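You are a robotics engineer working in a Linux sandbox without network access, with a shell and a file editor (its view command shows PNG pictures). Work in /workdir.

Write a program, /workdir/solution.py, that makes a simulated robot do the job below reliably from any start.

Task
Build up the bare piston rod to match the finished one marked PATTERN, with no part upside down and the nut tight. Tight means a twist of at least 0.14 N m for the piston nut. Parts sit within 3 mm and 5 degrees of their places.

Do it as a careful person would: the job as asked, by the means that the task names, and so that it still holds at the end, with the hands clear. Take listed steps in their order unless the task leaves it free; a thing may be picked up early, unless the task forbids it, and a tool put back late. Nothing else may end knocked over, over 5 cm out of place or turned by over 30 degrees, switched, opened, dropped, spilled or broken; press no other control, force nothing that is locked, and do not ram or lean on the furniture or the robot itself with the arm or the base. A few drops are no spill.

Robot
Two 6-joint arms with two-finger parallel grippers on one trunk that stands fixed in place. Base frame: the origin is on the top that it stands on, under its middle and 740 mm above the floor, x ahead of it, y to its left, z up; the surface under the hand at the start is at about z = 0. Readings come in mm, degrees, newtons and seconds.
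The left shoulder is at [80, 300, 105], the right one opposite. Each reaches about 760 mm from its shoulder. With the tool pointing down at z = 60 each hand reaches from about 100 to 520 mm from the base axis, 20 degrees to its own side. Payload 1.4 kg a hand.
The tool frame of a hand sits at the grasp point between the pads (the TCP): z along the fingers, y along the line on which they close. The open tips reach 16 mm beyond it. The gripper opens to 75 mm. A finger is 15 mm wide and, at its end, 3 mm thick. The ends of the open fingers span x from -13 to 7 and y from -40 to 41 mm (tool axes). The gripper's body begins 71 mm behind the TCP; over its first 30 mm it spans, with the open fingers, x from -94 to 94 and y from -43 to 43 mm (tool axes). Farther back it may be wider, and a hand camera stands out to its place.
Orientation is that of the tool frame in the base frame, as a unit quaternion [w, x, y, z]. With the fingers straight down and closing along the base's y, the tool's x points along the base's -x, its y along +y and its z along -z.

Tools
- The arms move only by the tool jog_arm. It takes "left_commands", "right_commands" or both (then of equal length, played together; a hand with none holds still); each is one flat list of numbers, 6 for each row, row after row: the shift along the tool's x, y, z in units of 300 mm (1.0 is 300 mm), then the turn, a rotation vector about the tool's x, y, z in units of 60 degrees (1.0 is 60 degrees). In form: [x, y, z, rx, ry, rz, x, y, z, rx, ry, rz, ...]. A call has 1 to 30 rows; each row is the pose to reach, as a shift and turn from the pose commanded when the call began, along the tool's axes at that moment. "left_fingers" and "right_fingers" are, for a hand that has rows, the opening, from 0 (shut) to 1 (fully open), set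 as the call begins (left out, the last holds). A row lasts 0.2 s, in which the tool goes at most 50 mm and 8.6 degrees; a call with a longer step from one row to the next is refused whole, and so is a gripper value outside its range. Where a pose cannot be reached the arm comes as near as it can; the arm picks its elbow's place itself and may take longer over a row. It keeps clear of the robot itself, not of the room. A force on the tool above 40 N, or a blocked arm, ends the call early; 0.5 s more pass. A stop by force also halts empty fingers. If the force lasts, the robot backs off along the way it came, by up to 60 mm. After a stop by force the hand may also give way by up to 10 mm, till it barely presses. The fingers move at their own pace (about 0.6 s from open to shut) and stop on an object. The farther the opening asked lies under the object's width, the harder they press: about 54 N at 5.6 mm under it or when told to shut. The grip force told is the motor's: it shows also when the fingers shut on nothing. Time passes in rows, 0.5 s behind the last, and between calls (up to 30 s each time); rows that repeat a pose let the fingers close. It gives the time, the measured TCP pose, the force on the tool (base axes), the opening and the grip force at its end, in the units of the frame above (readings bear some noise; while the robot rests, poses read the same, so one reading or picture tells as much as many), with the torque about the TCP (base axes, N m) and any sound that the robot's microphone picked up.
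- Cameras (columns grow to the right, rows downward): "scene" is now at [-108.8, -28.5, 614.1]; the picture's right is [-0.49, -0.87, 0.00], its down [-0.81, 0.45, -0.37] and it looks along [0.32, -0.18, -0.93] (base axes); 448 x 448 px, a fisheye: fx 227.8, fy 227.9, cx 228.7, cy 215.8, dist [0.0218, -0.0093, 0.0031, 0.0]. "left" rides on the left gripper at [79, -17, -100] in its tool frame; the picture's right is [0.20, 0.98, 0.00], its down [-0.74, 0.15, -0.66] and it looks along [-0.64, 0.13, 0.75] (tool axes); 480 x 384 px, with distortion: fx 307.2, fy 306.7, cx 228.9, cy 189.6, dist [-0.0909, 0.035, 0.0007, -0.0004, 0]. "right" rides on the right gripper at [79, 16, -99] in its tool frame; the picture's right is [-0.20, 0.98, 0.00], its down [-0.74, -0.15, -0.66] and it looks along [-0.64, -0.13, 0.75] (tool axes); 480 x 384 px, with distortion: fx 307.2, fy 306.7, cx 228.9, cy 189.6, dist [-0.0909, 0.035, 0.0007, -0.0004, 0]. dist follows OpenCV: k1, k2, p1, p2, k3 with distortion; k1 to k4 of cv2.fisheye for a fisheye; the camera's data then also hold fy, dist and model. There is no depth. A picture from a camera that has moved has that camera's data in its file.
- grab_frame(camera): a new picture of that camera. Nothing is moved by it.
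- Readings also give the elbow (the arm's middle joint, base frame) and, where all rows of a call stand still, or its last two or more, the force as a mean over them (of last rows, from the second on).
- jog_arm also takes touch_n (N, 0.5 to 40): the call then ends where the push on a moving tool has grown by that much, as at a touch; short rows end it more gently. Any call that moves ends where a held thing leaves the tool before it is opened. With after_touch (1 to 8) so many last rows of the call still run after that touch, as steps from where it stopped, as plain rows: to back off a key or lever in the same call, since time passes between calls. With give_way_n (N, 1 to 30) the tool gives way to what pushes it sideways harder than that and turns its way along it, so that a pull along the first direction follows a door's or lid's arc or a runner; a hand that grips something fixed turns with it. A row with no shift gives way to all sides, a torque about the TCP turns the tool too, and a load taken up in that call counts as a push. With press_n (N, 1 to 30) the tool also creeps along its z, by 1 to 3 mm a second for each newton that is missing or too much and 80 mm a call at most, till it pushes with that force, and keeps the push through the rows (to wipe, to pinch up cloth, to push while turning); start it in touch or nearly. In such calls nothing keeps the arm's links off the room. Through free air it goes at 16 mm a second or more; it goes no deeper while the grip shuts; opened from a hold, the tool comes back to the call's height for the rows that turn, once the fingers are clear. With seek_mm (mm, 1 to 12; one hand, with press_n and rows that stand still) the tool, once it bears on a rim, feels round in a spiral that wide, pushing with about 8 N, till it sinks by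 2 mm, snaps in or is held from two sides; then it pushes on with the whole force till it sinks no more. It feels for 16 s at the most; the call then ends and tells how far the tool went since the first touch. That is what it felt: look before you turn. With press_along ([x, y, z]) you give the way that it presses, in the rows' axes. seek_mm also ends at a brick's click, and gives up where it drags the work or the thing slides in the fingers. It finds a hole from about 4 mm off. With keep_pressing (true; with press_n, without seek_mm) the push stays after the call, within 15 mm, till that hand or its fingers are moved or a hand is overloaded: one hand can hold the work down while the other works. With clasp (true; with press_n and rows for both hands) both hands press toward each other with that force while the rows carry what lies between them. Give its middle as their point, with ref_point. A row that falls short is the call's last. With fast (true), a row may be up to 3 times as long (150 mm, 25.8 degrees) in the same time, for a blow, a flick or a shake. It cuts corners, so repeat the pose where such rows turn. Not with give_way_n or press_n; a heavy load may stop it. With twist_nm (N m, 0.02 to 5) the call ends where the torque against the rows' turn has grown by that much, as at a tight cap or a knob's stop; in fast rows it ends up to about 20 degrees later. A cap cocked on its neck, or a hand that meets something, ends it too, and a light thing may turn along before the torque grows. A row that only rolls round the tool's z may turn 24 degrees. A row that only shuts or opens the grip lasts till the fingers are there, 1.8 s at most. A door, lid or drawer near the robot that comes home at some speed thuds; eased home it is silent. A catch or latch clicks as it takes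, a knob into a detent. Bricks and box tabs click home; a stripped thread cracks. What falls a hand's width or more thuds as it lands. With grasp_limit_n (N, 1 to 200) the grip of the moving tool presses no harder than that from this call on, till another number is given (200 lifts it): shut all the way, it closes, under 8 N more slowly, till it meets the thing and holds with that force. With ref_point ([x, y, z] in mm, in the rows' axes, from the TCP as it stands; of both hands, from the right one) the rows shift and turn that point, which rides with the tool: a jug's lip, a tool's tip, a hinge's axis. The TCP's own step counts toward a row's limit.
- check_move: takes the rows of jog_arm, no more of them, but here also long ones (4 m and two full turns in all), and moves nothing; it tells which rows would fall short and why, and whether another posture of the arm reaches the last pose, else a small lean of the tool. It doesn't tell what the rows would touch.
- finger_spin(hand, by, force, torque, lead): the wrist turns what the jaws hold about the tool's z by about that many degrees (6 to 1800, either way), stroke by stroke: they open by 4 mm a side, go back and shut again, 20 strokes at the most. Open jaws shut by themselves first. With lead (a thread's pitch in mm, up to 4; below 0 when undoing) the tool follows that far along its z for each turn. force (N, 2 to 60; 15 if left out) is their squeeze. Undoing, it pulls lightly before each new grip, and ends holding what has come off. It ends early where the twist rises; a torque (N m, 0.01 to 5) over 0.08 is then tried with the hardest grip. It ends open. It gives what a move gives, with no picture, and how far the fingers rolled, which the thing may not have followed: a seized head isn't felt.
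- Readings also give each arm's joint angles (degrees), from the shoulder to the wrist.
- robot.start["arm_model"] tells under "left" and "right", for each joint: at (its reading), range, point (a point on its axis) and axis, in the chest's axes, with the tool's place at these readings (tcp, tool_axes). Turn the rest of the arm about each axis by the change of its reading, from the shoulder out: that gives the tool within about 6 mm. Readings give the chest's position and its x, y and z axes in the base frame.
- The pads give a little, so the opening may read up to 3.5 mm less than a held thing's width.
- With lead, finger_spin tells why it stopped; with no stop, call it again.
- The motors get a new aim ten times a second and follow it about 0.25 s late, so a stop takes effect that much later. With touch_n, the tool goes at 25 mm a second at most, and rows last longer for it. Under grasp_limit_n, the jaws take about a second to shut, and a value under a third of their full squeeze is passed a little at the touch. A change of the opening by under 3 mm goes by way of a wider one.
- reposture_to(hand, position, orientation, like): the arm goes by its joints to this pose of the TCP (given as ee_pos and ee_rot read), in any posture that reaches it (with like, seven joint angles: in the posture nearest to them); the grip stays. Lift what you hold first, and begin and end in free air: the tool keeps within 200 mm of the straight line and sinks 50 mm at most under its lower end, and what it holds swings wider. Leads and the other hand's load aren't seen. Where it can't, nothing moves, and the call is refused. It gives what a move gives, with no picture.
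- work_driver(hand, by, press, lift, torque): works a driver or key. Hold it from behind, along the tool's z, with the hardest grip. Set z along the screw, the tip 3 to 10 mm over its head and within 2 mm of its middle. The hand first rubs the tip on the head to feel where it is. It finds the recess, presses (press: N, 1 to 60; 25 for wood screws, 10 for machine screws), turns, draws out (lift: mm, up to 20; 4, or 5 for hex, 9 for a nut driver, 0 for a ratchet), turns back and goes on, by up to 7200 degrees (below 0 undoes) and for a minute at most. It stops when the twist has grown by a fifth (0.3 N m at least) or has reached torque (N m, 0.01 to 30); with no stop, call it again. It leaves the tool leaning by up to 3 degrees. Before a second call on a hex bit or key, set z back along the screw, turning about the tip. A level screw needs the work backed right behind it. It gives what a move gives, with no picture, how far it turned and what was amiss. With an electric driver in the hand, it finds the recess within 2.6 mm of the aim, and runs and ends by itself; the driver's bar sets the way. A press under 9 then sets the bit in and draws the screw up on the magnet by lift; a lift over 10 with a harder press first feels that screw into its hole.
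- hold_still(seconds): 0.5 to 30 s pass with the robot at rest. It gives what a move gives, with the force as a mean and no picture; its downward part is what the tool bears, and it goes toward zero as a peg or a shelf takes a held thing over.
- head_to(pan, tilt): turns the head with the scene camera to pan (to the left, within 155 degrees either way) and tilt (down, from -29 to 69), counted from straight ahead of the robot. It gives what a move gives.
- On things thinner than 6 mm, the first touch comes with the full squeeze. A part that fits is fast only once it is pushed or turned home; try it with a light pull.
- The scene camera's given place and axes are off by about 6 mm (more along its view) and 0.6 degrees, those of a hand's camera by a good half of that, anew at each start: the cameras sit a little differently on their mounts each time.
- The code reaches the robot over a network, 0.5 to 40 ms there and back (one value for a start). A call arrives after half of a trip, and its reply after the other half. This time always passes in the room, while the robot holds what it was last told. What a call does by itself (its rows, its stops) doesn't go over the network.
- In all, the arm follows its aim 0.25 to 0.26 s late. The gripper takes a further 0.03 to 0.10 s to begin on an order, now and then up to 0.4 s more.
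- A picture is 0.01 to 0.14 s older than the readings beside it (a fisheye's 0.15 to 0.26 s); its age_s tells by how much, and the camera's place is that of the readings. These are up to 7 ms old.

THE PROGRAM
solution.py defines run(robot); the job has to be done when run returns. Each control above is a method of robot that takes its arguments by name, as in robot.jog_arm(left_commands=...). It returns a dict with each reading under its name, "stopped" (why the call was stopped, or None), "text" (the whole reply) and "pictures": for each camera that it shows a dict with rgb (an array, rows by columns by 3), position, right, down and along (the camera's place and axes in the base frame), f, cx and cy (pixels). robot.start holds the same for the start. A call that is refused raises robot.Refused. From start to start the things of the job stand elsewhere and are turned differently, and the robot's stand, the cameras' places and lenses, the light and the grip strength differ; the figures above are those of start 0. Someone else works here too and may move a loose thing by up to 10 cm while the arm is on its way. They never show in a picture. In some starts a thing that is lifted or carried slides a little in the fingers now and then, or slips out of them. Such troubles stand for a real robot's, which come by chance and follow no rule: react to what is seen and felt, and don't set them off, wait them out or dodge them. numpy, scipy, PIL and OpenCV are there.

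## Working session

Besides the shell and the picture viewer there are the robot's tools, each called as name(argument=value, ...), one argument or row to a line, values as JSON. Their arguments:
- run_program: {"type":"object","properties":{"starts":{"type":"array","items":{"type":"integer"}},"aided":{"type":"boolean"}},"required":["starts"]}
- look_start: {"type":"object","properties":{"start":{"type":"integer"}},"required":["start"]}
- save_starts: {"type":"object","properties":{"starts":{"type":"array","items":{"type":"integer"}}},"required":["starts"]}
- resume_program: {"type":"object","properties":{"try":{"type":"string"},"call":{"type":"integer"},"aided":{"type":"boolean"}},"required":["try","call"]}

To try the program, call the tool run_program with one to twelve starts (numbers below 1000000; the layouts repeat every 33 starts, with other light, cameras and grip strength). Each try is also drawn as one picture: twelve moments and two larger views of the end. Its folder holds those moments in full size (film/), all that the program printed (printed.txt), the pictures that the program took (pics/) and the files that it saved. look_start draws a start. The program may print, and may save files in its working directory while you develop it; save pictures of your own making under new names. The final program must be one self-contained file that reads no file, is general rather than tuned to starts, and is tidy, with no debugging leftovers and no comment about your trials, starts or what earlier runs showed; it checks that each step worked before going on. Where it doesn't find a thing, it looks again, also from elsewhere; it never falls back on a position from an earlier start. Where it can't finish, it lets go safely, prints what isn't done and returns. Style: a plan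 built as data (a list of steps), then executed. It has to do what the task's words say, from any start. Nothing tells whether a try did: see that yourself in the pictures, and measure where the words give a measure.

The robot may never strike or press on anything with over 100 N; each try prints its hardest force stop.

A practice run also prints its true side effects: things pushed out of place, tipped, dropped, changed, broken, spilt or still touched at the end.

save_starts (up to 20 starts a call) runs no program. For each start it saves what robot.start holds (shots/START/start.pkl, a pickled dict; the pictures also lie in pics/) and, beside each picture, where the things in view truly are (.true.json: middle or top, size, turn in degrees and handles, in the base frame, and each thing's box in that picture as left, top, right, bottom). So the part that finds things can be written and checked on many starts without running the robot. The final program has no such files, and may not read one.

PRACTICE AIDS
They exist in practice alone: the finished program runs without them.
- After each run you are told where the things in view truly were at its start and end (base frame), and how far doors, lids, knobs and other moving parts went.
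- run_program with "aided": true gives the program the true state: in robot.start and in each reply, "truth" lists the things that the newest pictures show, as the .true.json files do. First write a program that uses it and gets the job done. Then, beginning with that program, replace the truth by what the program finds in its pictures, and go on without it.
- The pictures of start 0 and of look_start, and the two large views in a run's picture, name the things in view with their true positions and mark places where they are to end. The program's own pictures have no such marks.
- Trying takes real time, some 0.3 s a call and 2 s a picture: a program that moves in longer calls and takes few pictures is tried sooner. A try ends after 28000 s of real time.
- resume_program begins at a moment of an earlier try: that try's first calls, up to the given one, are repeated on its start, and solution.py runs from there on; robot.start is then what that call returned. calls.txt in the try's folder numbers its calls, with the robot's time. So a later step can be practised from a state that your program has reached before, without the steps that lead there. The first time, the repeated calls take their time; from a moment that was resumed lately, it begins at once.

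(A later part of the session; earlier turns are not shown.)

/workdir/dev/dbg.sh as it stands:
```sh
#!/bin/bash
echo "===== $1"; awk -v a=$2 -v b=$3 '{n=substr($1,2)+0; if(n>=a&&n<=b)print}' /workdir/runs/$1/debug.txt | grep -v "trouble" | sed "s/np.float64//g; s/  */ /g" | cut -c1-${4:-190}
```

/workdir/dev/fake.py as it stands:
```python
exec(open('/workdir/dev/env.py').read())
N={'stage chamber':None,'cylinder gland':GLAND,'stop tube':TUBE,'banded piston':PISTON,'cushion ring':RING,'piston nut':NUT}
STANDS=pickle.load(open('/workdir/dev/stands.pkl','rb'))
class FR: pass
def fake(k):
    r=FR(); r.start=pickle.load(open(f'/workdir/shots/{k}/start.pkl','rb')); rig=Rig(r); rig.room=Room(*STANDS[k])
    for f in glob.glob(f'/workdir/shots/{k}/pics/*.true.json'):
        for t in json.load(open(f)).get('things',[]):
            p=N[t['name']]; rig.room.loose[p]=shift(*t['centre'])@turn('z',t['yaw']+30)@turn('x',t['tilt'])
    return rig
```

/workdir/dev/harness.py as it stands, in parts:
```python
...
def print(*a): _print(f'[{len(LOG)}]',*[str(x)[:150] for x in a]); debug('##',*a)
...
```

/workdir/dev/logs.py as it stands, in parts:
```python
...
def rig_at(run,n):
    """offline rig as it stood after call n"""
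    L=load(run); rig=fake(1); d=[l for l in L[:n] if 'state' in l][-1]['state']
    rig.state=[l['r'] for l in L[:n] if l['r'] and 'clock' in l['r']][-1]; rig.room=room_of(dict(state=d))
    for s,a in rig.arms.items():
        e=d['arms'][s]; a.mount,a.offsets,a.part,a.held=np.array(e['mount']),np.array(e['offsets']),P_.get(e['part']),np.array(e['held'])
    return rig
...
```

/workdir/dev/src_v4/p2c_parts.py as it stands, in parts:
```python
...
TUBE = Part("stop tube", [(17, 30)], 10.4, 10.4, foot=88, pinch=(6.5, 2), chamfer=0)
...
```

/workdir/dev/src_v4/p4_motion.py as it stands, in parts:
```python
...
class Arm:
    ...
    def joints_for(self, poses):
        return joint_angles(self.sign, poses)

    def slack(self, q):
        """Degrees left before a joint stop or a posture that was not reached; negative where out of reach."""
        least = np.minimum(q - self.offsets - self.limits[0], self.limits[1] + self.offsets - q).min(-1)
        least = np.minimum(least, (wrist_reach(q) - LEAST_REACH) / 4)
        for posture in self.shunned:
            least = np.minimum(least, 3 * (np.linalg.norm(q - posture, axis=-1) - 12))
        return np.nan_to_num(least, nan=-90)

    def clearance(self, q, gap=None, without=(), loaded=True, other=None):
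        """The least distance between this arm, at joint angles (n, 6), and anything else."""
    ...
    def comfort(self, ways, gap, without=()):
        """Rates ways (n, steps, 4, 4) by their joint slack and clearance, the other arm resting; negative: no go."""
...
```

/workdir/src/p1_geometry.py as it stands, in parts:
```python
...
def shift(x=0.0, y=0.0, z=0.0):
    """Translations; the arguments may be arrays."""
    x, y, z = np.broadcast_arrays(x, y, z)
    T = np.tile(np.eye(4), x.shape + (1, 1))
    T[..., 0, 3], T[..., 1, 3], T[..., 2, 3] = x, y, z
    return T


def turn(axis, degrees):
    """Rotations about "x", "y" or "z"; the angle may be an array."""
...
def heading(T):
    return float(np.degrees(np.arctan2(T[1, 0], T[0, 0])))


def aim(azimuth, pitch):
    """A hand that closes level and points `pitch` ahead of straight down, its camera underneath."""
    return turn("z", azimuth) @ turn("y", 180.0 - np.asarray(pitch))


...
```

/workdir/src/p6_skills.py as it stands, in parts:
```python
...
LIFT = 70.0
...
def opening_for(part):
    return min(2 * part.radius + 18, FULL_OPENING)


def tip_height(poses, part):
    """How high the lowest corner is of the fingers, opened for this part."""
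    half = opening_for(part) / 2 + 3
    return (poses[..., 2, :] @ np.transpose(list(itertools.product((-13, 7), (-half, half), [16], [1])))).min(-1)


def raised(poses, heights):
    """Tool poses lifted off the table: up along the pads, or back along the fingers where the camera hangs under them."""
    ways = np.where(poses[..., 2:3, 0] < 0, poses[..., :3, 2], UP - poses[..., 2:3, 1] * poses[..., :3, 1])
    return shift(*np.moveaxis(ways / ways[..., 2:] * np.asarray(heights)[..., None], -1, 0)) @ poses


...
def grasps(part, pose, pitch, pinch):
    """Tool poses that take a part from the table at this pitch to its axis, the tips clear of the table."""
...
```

View /workdir/runs/024_start48/film.png

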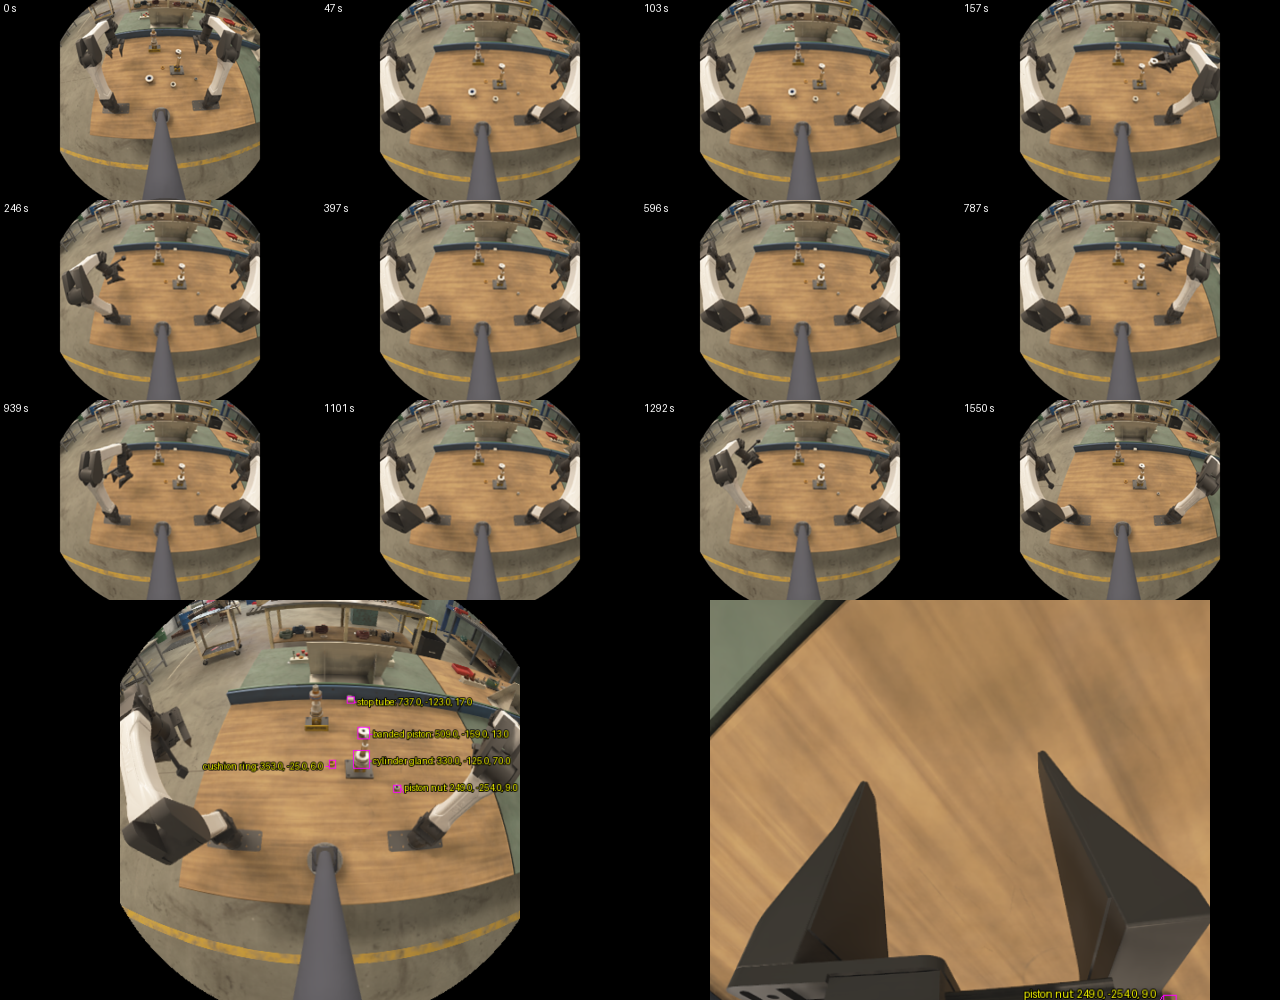

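```bash
cd /workdir; dev/dbg.sh 024_start34 329 383 190; echo; dev/dbg.sh 024_start46 426 495 190
```

```text
===== 024_start34
[329] tumbled nut [(0.68, 25, [469.0, -0.0, 18.0]), (0.64, 25, [473.0, 2.0, 9.0])]
[329] pick nut left 18.39 -50 roll -0.0 [469.3 -0. 17.9] [-0.4 0.9 0. ]
[333] still there nut 0.68 1.0 [ 2.7 5.1 -8.9]
[336] seen again 0.45 [-1.7 -0.8 1.1] [-0.3, 0.8, 0.1]
[339] seen again 0.66 [-0.2 -1.5 0.3] [-0.4, 2.8, 2.0]
[342] in hand nut 46.36 46.36 [ 1.2 -0.3 -1.4] 0.0 20.8 [('nut', 452.0, 41.0, 78.0, 89)]
[344] in hand nut 58.38 58.38 [-4.1 0.9 5.9] 0.0 20.8 [('nut', 301.0, 18.0, 210.0, 1)]
[344] rod 0.75 [ 2.3 0.1 -1. -0.4 0.7 -0. ]
[347] in hand nut 54.41 45.25 [-0.3 0. -0.2] 3.0 20.8 [('nut', 329.0, 24.0, 209.0, 1)]
[347] again 0.8 [ 0.7 1.4 0.5 0.1 -0. 0.3] [-1.8 -1.7 3.2 0.9]
[349] push -2.0 3.05 [-1.3 1.3 1.1 -0.8] [-0.8, 3.4, 2.2] [('nut', 333.0, 27.0, 204.0, 5)]
[350] in hand nut 67.18 67.18 [-0. -0. 0.] 0.0 20.8 [('nut', 333.0, 27.0, 204.0, 5)]
[350] again 0.79 [-1.5 -1.6 0.2 0. -0.1 -0.1] [ 3.3 1.6 -1.4 -0.1]
[350] nut at 3.04 [ 3.3 1.6 192.9]
[351] ## put the nut on the rod: the nut does not go onto the rod
[356] in hand nut 59.09 59.09 [ 0.4 -0.1 -0.5] 0.1 20.8 [('nut', 298.0, 18.0, 215.0, 4)]
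[356] rod 0.73 [ 2.8 0.8 -1.4 -0.3 0.8 0.2]
[359] in hand nut 67.21 67.21 [-0.2 0. 0.3] 0.0 20.8 [('nut', 330.0, 24.0, 209.0, 3)]
[359] again 0.77 [ 0.6 0.5 0. 0.1 -0.1 0.2] [-0.2 -0.7 0.1 -0.1]
[364] push -2.0 3.67 [-1.2 0.2 1.2 -0.5] [-4.1, 0.3, 5.2] [('nut', 331.0, 25.0, 203.0, 4)]
[365] in hand nut 67.57 67.57 [-0.1 0. 0.1] 0.0 20.8 [('nut', 331.0, 25.0, 203.0, 4)]
[365] again 0.71 [-0.1 0.4 0.1 -0.1 0.1 0. ] [ 1.1 0.2 -1.4 -0.5]
[365] nut at 3.51 [ 1.1 0.2 193.4]
[366] ## put the nut on the rod: the nut does not go onto the rod
[371] in hand nut 62.41 62.41 [ 0.3 -0.1 -0.3] 0.1 20.8 [('nut', 298.0, 18.0, 216.0, 3)]
[371] rod 0.76 [ 3.1 0.7 -1.5 -0.3 0.9 0.1]
[375] in hand nut 67.74 67.74 [-0.2 0.1 0.3] 0.0 20.8 [('nut', 330.0, 24.0, 207.0, 3)]
[375] again 0.8 [ 0.1 0.8 0.3 0.2 -0.1 0.3] [ 0. -0.7 0.2 0.1]
[377] push -2.0 -0.15 [-0.1 0. 0.1 -0.5] [-1.1, -1.5, 1.8] [('nut', 330.0, 25.0, 199.0, 0)]
[378] in hand nut 58.12 40.76 [ 0.4 -0.1 -0.9] 3.0 20.8 [('nut', 330.0, 25.0, 199.0, 0)]
[378] again 0.82 [-0.4 -0.5 0.1 0. -0.2 0.1] [-0.4 0.5 2.7 0.9]
[378] nut at 0.67 [ -0.4 0.5 190.6]
[379] let go 0.36 [-0.4, -0.8, 1.1] [('nut', 330.0, 25.0, 199.0, 0)]
[383] side view 0.73 0.81 [1.3 1.7 0.7 0.1 0.6 0.4]
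[383] on rod nut 0.49 [-0.1 -0.2 9.6]
[383] ## mounted all
[383] ## calls 383 real 808

===== 024_start46
[426] tumbled nut [(0.64, 29, [327.0, 404.0, 18.0]), (0.65, 29, [327.0, 404.0, 18.0])]
[426] pick nut left 17.45 -64 roll -0.0 [326.6 404. 18.2] [-0.8 0.6 0. ]
[428] still there nut 0.56 1.0 [ 0.1 1.9 -11.5]
[431] seen again 0.45 [ 2.1 -1. 0.3] [0.0, -0.4, 0.8]
[435] seen again 0.44 [0.9 0.3 0.1] [-0.4, -0.7, -0.9]
[438] in hand nut 53.78 53.78 [ 2.9 0.1 -3.1] 0.1 20.6 [('nut', 297.0, 422.0, 78.0, 90)]
[441] in hand nut 58.8 58.8 [-1. 0.1 1.2] 0.0 20.6 [('nut', 301.0, -80.0, 212.0, 2)]
[441] rod 0.3 [ 3.3 -0.2 -1.8 2.6 0.6 -0.4]
[441] ## put the nut on the rod: the rod's end does not show well
[445] in hand nut 60.31 60.31 [ 0.2 0. -0.3] 0.1 20.6 [('nut', 301.0, -60.0, 214.0, 2)]
[445] rod 0.71 [ 2.2 0.6 -0.2 0.3 1.1 0.2]
[448] in hand nut 66.46 66.46 [ 0.2 -0. -0.4] 0.1 20.6 [('nut', 331.0, -74.0, 206.0, 1)]
[448] again 0.65 [ 0.2 -0.4 -0.1 -0.4 -0.3 0.2] [-0. 0.8 0.5 -0.4]
[452] push -2.0 4.51 [-1.4 -0.4 1.6 -0.9] [-1.7, -3.3, 3.5] [('nut', 330.0, -74.0, 203.0, 3)]
[453] in hand nut 67.65 67.65 [ 0.1 -0. -0.1] 0.0 20.6 [('nut', 330.0, -74.0, 203.0, 3)]
[453] again 0.62 [ 0.5 0.5 -0.1 -0. 0. 0.1] [ 0.2 0.7 -1.7 -0.4]
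[453] nut at 4.65 [ 0.2 0.7 194.7]
[454] ## put the nut on the rod: the nut does not go onto the rod
[459] in hand nut 58.5 58.5 [-0.3 0. 0.4] 0.0 20.6 [('nut', 300.0, -81.0, 212.0, 1)]
[459] rod 0.34 [ 2.1 0.3 -0.1 1.6 0.5 -0.1]
[465] in hand nut 64.31 64.31 [ 0.2 -0. -0.4] 0.1 20.6 [('nut', 330.0, -74.0, 207.0, 2)]
[465] again 0.43 [-0.4 -0.5 -0. 0.2 -0.1 0. ] [-0.1 1.6 0.1 0.2]
[468] push -2.0 1.57 [-1. 0.1 0.5 -1.3] [-1.4, -2.5, 3.3] [('nut', 330.0, -75.0, 199.0, 0)]
[469] in hand nut 49.01 49.01 [-1. 0.2 2.1] 0.1 20.6 [('nut', 330.0, -75.0, 199.0, 0)]
[469] again 0.46 [ 1.3 -1.5 0.3 -0.9 0.4 0.2] [ 1. 2.3 -1.6 -0.2]
[469] nut at -0.18 [ 1. 2.3 189.5]
[470] ## put the nut on the rod: the nut does not go onto the rod
[475] in hand nut 51.31 51.31 [ 0.2 -0.1 -0.9] 0.0 20.6 [('nut', 297.0, -77.0, 217.0, 2)]
[475] rod 0.29 [ 3.9 -1.1 -1.8 2.6 0.6 -0.3]
[475] ## put the nut on the rod: the rod's end does not show well
[479] in hand nut 61.65 61.65 [ 0.4 -0. -0.6] 0.0 20.6 [('nut', 302.0, -59.0, 213.0, 1)]
[479] rod 0.63 [2.4 0.6 0.1 0.2 0.8 0.1]
[482] in hand nut 64.3 64.3 [ 0.1 0. -0.1] 0.1 20.6 [('nut', 330.0, -75.0, 208.0, 1)]
[482] again 0.68 [-0.6 -0.8 -0. -0.3 -0.1 0.1] [ 0.4 0.2 -0.1 -0.4]
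[488] push -2.0 0.94 [-1. -0.1 0.2 0.2] [-0.7, -1.9, 2.3] [('nut', 330.0, -75.0, 199.0, 0)]
[489] in hand nut 50.39 50.39 [-0.2 0.1 0.5] 0.0 20.6 [('nut', 330.0, -75.0, 199.0, 0)]
[489] again 0.61 [ 0.8 0.4 -0. -0. 0.1 0. ] [ 0.2 0.3 -0.1 -0.3]
[489] nut at 0.55 [ 0.2 0.3 190.6]
[490] let go -0.65 [-0.6, -1.1, 1.0] [('nut', 330.0, -75.0, 199.0, 0)]
[495] side view 0.74 0.87 [-0.3 -0.1 -0.6 -0.5 0.2 0.1]
[495] on rod nut 0.47 [-0.1 0. 10.8]
[495] ## mounted all
[495] ## calls 495 real 1142
```

```bash
cd /workdir; dev/dbg.sh 024_start45 264 345 190; echo; dev/dbg.sh 024_start46 313 370 190; sed -n 85,185p src/p7_rod.py
```

```text
===== 024_start45
[264] tumbled cushion ring [(0.81, 33, [310.0, 233.0, 9.0]), (0.81, 33, [310.0, 233.0, 9.0])]
[264] pick cushion ring left 4.89 120 roll -0.28 [310.4 232.8 9.3] [-0.8 0.6 -0. ]
[266] still there nut 0.38 1.0 [ 5.1 41.6 4.6]
[266] still there cushion ring 0.83 1.0 [-0.1 -0.1 4.1]
[269] seen again 0.78 [-0.6 -0.6 0.1] [-1.0, 0.6, 0.3]
[273] seen again 0.7 [0.3 0.5 0.7] [0.8, 0.3, -0.3]
[276] in hand cushion ring 43.62 42.82 [ 0.6 -0.3 0.9] 2.9 24.5 [('cushi', 286.0, 272.0, 82.0, 90)]
[278] in hand cushion ring 47.05 39.25 [-0.7 0.1 0.7] 3.0 24.5 [('cushi', 385.0, 111.0, 211.0, 3)]
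[278] rod 0.65 [-2. -2.2 -0.8 0.3 0.1 -0.1]
[282] in hand cushion ring 56.73 56.73 [-0.3 0.1 0.3] 0.0 24.5 [('cushi', 377.0, 73.0, 203.0, 0)]
[282] again 0.69 [ 1.3 1.5 -0.6 -0.3 -0.3 -0.1] [-2.1 -1.2 0.4 -0.5]
[287] push 24.0 25.18 [ 0.8 -0.1 0.3 -0.3] [-0.3, 0.1, 0.4] [('cushi', 379.0, 75.0, 197.0, 1)]
[288] push 13.0 13.66 [0.1 0.5 0.1 0.1] [0.3, -0.8, 1.3] [('cushi', 379.0, 75.0, 186.0, 1)]
[289] push 0.0 11.41 [-1.5 0.3 2.7 -0. ] [1.1, 0.6, -0.5] ): the force on the tool changed by [('cushi', 379.0, 75.0, 183.0, 3)]
[290] pressed [382.5 85.4 183.3] [-0.6, -0.4, 7.2] 
[291] eased [383.3 85.9 184.1] [-1.4, -0.2, 3.7]
[291] seek 9.41 [ 1.3 -1.8 3.8 -1.6] [-1.4, -0.2, 3.7] [('cushi', 381.0, 75.0, 183.0, 5)]
[292] push 0.0 8.73 [-0.7 -0.3 2.2 0.7] [1.9, 0.7, 8.1] [('cushi', 380.0, 75.0, 183.0, 3)]
[293] pressed [379.5 85.2 183.5] [11.4, -7.2, 6.9] 
[294] eased [380. 85.9 184.9] [7.5, -6.1, 3.3]
[294] seek 9.31 [ 1.5 0.8 -0.2 3.3] [7.5, -6.1, 3.3] [('cushi', 379.0, 76.0, 183.0, 4)]
[295] push 0.0 10.81 [-0.5 -0.2 1.9 1. ] [1.8, -0.3, 1.8] ): the force on the tool changed by [('cushi', 380.0, 75.0, 183.0, 3)]
[296] pressed [381.6 86.4 183.8] [4.7, -3.1, 7.9] 
[297] eased [381.8 87. 184.1] [3.2, -5.3, 3.4]
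[297] seek 9.41 [ 2.3 -0.9 3.6 0.6] [3.2, -5.3, 3.4] [('cushi', 380.0, 76.0, 183.0, 4)]
[298] ## put the cushion ring on the rod: the cushion ring does not go onto the rod
[303] in hand cushion ring 51.05 51.05 [-0.1 0. 0.3] 0.0 24.5 [('cushi', 384.0, 109.0, 212.0, 1)]
[303] rod 0.7 [-1. -0.6 -1. 0.3 -0.1 0.2]
[308] in hand cushion ring 61.19 61.19 [ 0. 0. -0.1] 0.1 24.5 [('cushi', 379.0, 75.0, 203.0, 1)]
[308] again 0.71 [ 0.2 -0.9 -0.5 -0.1 -0.2 -0. ] [-0.4 1.5 0.1 0.1]
[311] push 24.0 25.05 [-0.3 0.1 -0.2 -0.2] [0.8, 0.5, -0.7] [('cushi', 380.0, 75.0, 197.0, 1)]
[312] push 13.0 11.76 [-0.2 -0.4 -0.2 -0. ] [-1.0, -0.6, 0.9] [('cushi', 380.0, 74.0, 184.0, 1)]
[313] push 0.0 10.14 [-1. -0.1 2.6 0.3] [0.7, 4.6, 4.2] [('cushi', 380.0, 75.0, 183.0, 3)]
[314] pressed [379.7 84. 183.6] [2.8, -1.0, 6.7] 
[315] eased [379.7 84.5 184.2] [2.2, -1.6, 3.1]
[315] seek 9.34 [0.1 0.9 3.4 0.6] [2.2, -1.6, 3.1] [('cushi', 379.0, 75.0, 183.0, 4)]
[316] push 0.0 7.45 [0.5 0.6 2. 0.5] [-0.1, -0.4, 5.7] [('cushi', 379.0, 75.0, 183.0, 3)]
[317] pressed [381.7 87.4 182.9] [3.5, -10.5, 7.8] 
[318] eased [381.9 87.6 184. ] [3.3, -8.6, 2.9]
[318] seek 8.57 [ 3.8 -0.1 1.1 0.3] [3.3, -8.6, 2.9] [('cushi', 380.0, 76.0, 183.0, 2)]
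[319] push 0.0 10.34 [ 1.3 -0.4 2.4 0.4] [-1.8, -0.2, 1.2] ): the force on the tool changed by [('cushi', 380.0, 76.0, 183.0, 2)]
[320] pressed [380.1 85.2 183.7] [6.6, -4.3, 7.4] 
[321] eased [380.5 86.1 184.4] [3.6, -3.6, 3.5]
[321] seek 9.62 [1.8 0.4 3.7 0.8] [3.6, -3.6, 3.5] [('cushi', 379.0, 75.0, 183.0, 3)]
[322] ## put the cushion ring on the rod: the cushion ring does not go onto the rod
[327] in hand cushion ring 43.67 43.67 [-0. 0. 0.3] 0.1 24.5 [('cushi', 383.0, 108.0, 212.0, 1)]
[327] rod 0.66 [-1.3 -1. -0.9 0.2 -0.2 0.1]
[331] in hand cushion ring 57.75 57.75 [-0.1 0. 0.1] 0.1 24.5 [('cushi', 380.0, 75.0, 204.0, 1)]
[331] again 0.7 [ 0.3 -0.8 -0.1 -0.1 0. -0.1] [-0.2 0.5 -0.3 -0. ]
[333] push 24.0 24.0 [ 0.3 -0.1 -0. -0.3] [-3.0, -0.4, -1.1] [('cushi', 379.0, 74.0, 197.0, 1)]
[334] push 13.0 12.74 [-0.7 0.2 -0. 0.5] [0.9, 1.2, 0.8] [('cushi', 380.0, 74.0, 185.0, 1)]
[335] push 0.0 9.17 [-1. 0.2 2.1 0.3] [-2.9, 3.8, 3.8] [('cushi', 380.0, 74.0, 183.0, 2)]
[336] pressed [381. 85.1 183.4] [2.4, -1.1, 8.8] 
[337] eased [381.4 86.4 183.9] [3.0, -1.0, 4.2]
[337] seek 8.1 [ 2.3 -0.5 2.9 0.1] [3.0, -1.0, 4.2] [('cushi', 380.0, 76.0, 183.0, 2)]
[338] push 0.0 7.13 [-0.2 0.5 2.1 -0.1] [1.4, 3.3, 7.6] [('cushi', 380.0, 75.0, 183.0, 2)]
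[339] pressed [381.3 87. 182.9] [6.2, -5.1, 8.0] 
[340] eased [381.6 87.1 184.4] [2.9, -4.1, 2.5]
[340] seek 8.16 [ 3.4 -0. 0.8 0.5] [2.9, -4.1, 2.5] [('cushi', 380.0, 76.0, 183.0, 1)]
[341] push 0.0 6.73 [1. 0.8 1.3 0.9] [4.4, -0.5, 9.4] [('cushi', 379.0, 75.0, 183.0, 2)]
[344] push -1.0 6.09 [-0. 0.8 1.7 -0.4] [3.1, 2.9, 11.6] [('cushi', 380.0, 75.0, 182.0, 1)]
[345] in hand cushion ring 35.77 33.9 [ 0.5 -0.2 -0.8] 3.0 25.0 [('cushi', 380.0, 75.0, 182.0, 1)]

===== 024_start46
[313] pick cushion ring right 18.61 -57 roll 0.0 [249.8 117.6 17. ] [-0.4 -0.9 -0. ]
[316] still there nut 0.48 1.0 [-0.4 -0.7 0.6]
[316] still there cushion ring 0.77 1.0 [ 2. -1. -0.3]
[319] seen again 0.72 [-0.1 -0.4 -0.5] [0.4, -0.6, -0.8]
[323] seen again 0.78 [-1.1 -0.6 0.8] [1.0, 2.7, -0.2]
[326] in hand cushion ring 37.27 37.27 [-1.1 -0.2 1.1] 0.0 24.6 [('cushi', 232.0, 71.0, 82.0, 89)]
[328] in hand cushion ring 46.83 46.83 [-1.4 -0.3 2.1] 0.1 24.6 [('cushi', 298.0, -65.0, 208.0, 1)]
[328] rod 0.66 [ 2.8 1. -1.2 0.1 0.6 0.3]
[333] in hand cushion ring 46.87 46.87 [-0.3 -0. 0.2] 0.1 24.6 [('cushi', 332.0, -74.0, 200.0, 0)]
[333] again 0.69 [ 0. -0.6 -0.3 0.3 -0.2 -0.1] [0.2 0.5 0.3 0.2]
[338] push 24.0 28.39 [-0.7 0.1 1.1 0. ] [-2.9, 0.9, 2.8] [('cushi', 332.0, -75.0, 199.0, 2)]
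[339] push 13.0 29.86 [-1.6 1.7 3.4 -0.2] [-0.6, -2.2, -0.5] d): the force on the tool changed b [('cushi', 332.0, -76.0, 200.0, 3)]
[340] push 0.0 30.81 [-4.7 0.4 6. 0.5] [-0.7, 1.7, 1.5] d): the force on the tool changed b [('cushi', 335.0, -76.0, 201.0, 6)]
[341] pressed [332.5 -64.8 214.5] [-5.8, 1.2, 10.6] 
[342] eased [332.6 -63.7 215.3] [0.0, -0.3, 4.7]
[342] seek 29.15 [-4.2 -5.6 9.1 0.1] [0.0, -0.3, 4.7] [('cushi', 337.0, -71.0, 201.0, 8)]
[343] push 0.0 30.87 [-5.3 -5.5 8.6 1.1] [0.2, -1.2, 1.2] d): the force on the tool changed b [('cushi', 337.0, -71.0, 201.0, 7)]
[344] pressed [333.3 -66.1 214.4] [2.2, -0.9, 7.6] 
[345] eased [331.9 -66.1 215.6] [1.1, -1.9, 3.9]
[345] seek 29.89 [-5. -3.4 11.5 1.2] [1.1, -1.9, 3.9] [('cushi', 337.0, -74.0, 202.0, 9)]
[346] push 0.0 31.75 [-7. -2.4 10.2 1.6] [-0.6, -0.1, 1.1] d): the force on the tool changed b [('cushi', 337.0, -75.0, 202.0, 7)]
[347] pressed [331.7 -68.4 214.2] [0.9, -1.8, 8.2] 
[348] eased [332. -65.7 215.1] [-0.5, -1.3, 3.8]
[348] seek 29.65 [-5.5 -3.8 12.7 1.5] [-0.5, -1.3, 3.8] [('cushi', 337.0, -74.0, 202.0, 9)]
[349] ## put the cushion ring on the rod: the cushion ring does not go onto the rod
[354] in hand cushion ring 42.09 32.95 [ 0.6 0.2 -0.9] 5.9 24.6 [('cushi', 297.0, -66.0, 208.0, 4)]
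[354] rod 0.4 [ 1.4 1.3 0.2 -1. 0.3 -0. ]
[357] in hand cushion ring 48.03 48.03 [-0.3 -0. 0.4] 0.0 24.6 [('cushi', 330.0, -73.0, 203.0, 2)]
[357] again 0.77 [ 1.3 -0.5 0.3 1.2 -0.1 -0.2] [-1.2 0.8 0.4 1.1]
[363] push 24.0 27.37 [-0.5 0.6 0.7 -0.3] [-1.7, -0.1, 2.3] [('cushi', 332.0, -75.0, 200.0, 3)]
[364] push 13.0 25.52 [-1.3 0.9 3.6 -0.2] [-8.1, 0.6, 8.7] [('cushi', 331.0, -75.0, 200.0, 6)]
[365] push 0.0 28.56 [-1.8 1.7 6.8 0.3] [0.1, -2.3, 0.2] d): the force on the tool changed b [('cushi', 332.0, -76.0, 201.0, 6)]
[366] pressed [325.1 -66.5 190.1] [0.7, -0.9, 1.0] d): it sank and bears again, or is held from two sides; the com
[367] eased [325.3 -66.7 190. ] [-0.6, -1.3, 1.8]
[367] seek 3.29 [0.7 0.3 8.7 0.2] [-0.6, -1.3, 1.8] [('cushi', 330.0, -75.0, 176.0, 7)]
[368] let go 1.78 [0.0, 0.7, 1.1] [('cushi', 330.0, -75.0, 174.0, 0)]
    arm.settle(stand @ spin @ shift(z=hover_height(part)) @ grip, 2)
    return stand, spin


def sight_past_load(arm, stand):
    """Measure the held part and, in the same picture, the stand under it; gives the stand's pose."""
    view = arm.look()
    measure_held(arm, view)
    fit = fit_edges([view], stand_shape(3, arm.rig.room.seated), stand, (2, 2, 1, 0.5, 0.5, 0.5), (5, 4, 3, 2, 1.5),
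                    [(arm.part.shape, arm.pose @ arm.held)])
    debug("again", fit.quality, to_vector(inv(stand @ shift(z=ROD_TOP)) @ fit.pose @ shift(z=ROD_TOP)), where(arm, fit.pose))
    return fit.pose if fit.quality > 0.3 else stand


def line_up(arm):
    """Hold the part right over the rod's end; gives the stand's pose and the part's turn about the rod."""
    part = arm.part
    stand, spin = come_over_rod(arm, part, inv(arm.held))
    arm.settle(stand @ spin @ shift(z=hover_height(part) - 7) @ inv(arm.held), 1.2)
    stand = sight_past_load(arm, stand)
    arm.settle(stand @ spin @ shift(z=hover_height(part) - 9) @ inv(arm.held), 0.6)
    return stand, spin


def take_again(rig, part, height):
    """Grip a part that has stuck on the rod at this height; gives the arm, the stand's pose and the part's turn."""
    grip = grip_on(0, -40, part.pinch)
    arm = max(rig.arms.values(), key=lambda arm: rod_reach(arm, part, grip).max())
    arm.set_fingers(opening_for(part))
    stand, spin = come_over_rod(arm, part, grip)
    arm.settle(stand @ spin @ shift(z=height) @ grip, 1.5)
    close_on(arm, part, stand @ spin @ shift(z=height))
    arm.stance = part.on_end[0]
    return arm, stand, spin


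def lower(arm, stand, spin, goal):
    """Slide the held part down the rod till its middle is at `goal`, let go of it and rise again."""
    def height():
        return (inv(stand) @ arm.pose @ arm.held)[2, 3]

    def at(z):
        return stand @ spin @ shift(z=z) @ inv(arm.held)

    def push_to(z, force):
        stopped = arm.jog(line_of(arm.pose, at(z), 3), touch_n=force)
        debug("   push", z - goal, height() - goal, where(arm, stand @ spin), arm.reading("force"), (stopped or "")[27:62], tr(arm.rig, part))
        return stopped

    def meets_thread():
        push_to(goal - 2, 9)
        seen = inv(sight_past_load(arm, stand)) @ arm.pose @ arm.held
        debug("   nut at", height() - goal, apply(seen, [0, 0, -part.height / 2]))
        return height() < goal + 3 and np.linalg.norm(apply(seen, [0, 0, -part.height / 2])[:2]) < 1.4

    def passes_ledge():
        for attempt in range(6):
            if height() < past:
                break
            if attempt % 2:
                arm.press_down(8, seek_mm=4)
                debug("   seek", height() - goal, where(arm, stand @ spin), arm.reading("force"), tr(arm.rig, part))
            else:
                push_to(max(ledge - 10, goal - 2), 9)
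        return height() < past

    def push_home():
        arm.set_fingers(0, LIGHT_GRIP)
        arm.glide(at(height()))
        for _ in range(3):
            if push_to(goal - 1, 14) and height() > goal + 5:
                arm.press_down(12)
                debug("   press", height() - goal, where(arm, stand @ spin), arm.reading("force"), tr(arm.rig, part))
            if height() < goal + 5:
                break
            measure_held(arm, arm.look())

    part = arm.part
    ledge = part.ledge + part.height / 2
    past = ledge - min(3, 0.6 * (ledge - goal))
    for z in np.arange(ledge + 3, height() - 4, 11)[::-1]:
        if push_to(z, 12):
            break
    if meets_thread() if part is NUT else passes_ledge():
        if height() > goal + 5:
            push_home()
        let_go(arm, part.width + 12)
        debug("   let go", height() - goal, arm.reading("force"), tr(arm.rig, part))
    arm.glide(at(hover_height(part)))
    if arm.part:
        raise Trouble(f"the {part.name} does not go onto the rod")


def mount(rig, part):
    """Put a part on the rod, from wherever it is now, and see that it sits there."""
    room, goal = rig.room, NUT_RESTS if part is NUT else part.seat
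    if room.maybe_on_rod is not part or rig.holder(part):
        arm = fetch(rig, part)
        stand, spin = line_up(arm)
        room.maybe_on_rod, room.last_seen[part] = part, stand[:3, 3]
        lower(arm, stand, spin, goal)
```

```bash
cd /workdir; cat > dev/t64.py <<'E'
exec(open('/workdir/dev/logs.py').read())
def debug(*a): pass
rig=rig_at('024_start39',164); part=TUBE
pose=shift(183.4,326,0)@turn('z',12)@part.on_side; rig.room.loose[part]=pose
az=heading(pose[:,[2]])
for a in rig.arms.values():
    for s in (90,-90):
        g=np.array([shift(*pose[:3,3])@aim(az+s,pt)@shift(x=2,z=-4) for pt in(-45,-30,-15,0,15,30,45)])
        g=shift(z=(1.5-tip_height(g,part)).clip(0))@g
        print(a.side,s,a.comfort(raised(g[:,None],[0,30,LIFT]),opening_for(part),('table',part)))
a=rig.arms['left']
for pt in range(-120,-59,15):
    g=grasps(part,pose,pt,part.pinch); q=a.joints_for(g)
    print(pt,a.comfort(raised(g[:,None],[0,30,LIFT]),opening_for(part),('table',part)),a.slack(q),a.clearance(q,opening_for(part),('table',part)))
E
python dev/t64.py; python dev/show.py 2 1 024_start39:163,024_start39:172 2>&1 | tail -2; cat dev/show.py
```

```text
left 90 [ -2.06   5.67   8.33   9.41   7.64 -13.18 -34.88]
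left -90 [ -2.06  10.91  11.34   9.53   7.68 -12.32 -34.09]
right 90 [-91.5 -91.5 -91.5 -91.5 -91.5 -91.5  -0.7]
right -90 [-38.32 -35.4  -91.5  -91.5  -91.5  -91.5  -91.5 ]
-120 [-62.21 -10.95  -4.83 -23.28  -0.59  -0.58] [-60.71  -3.44  -3.33  21.09  18.16  18.18] [-66.15 -62.76 -60.8  -20.28 -45.11  -0.25]
-105 [-62.88 -25.59 -24.55 -30.68 -49.54  -8.12] [-61.38 -24.09 -23.05  28.66  25.37  25.39] [-51.11 -45.5  -43.78 -27.68 -46.54  -5.12]
-90 [-63.   -35.92 -34.97 -37.17 -23.47 -30.68] [-61.5  -34.42 -33.47  27.9   29.55  29.52] [-28.5  -23.52 -23.48 -34.17 -20.47 -27.68]
-75 [-63.06 -40.74 -39.86 -61.1  -42.84 -52.39] [-61.55 -39.24 -38.36  16.65  19.03  18.98] [ -0.16  -0.05  -2.18 -58.1  -39.84 -49.39]
-60 [-63.09 -43.46 -42.63  -6.16 -53.6  -80.85] [-61.58 -41.96 -41.13   5.45   8.84   8.78] [-15.12  18.94 -21.3  -67.64 -50.6  -77.85]
    ^^^^^^^
ValueError: too many values to unpack (expected 2)
import sys,pickle,glob,cv2,numpy as np
sys.path.insert(0,'/workdir/dev'); from geo import sheet
ims=[]
for a in sys.argv[3:]:
    run,idx=a.split(':'); L=pickle.load(open(glob.glob(f'/workdir/runs/{run}*/log.pkl')[0],'rb')); G=[i for i,l in enumerate(L) if l['control']=='grab']
    for i in idx.split(','):
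        i=int(i); i=G[i] if i<0 else max(g for g in G if g<i); im=cv2.resize(L[i]['pic']['rgb'],None,fx=float(sys.argv[2]),fy=float(sys.argv[2]),interpolation=cv2.INTER_CUBIC); cv2.putText(im,f"{run}:{i+1} {L[i].get('where','')}",(3,14),0,.5,(255,0,0)); ims.append(im)
sheet(ims,int(sys.argv[1]))
```

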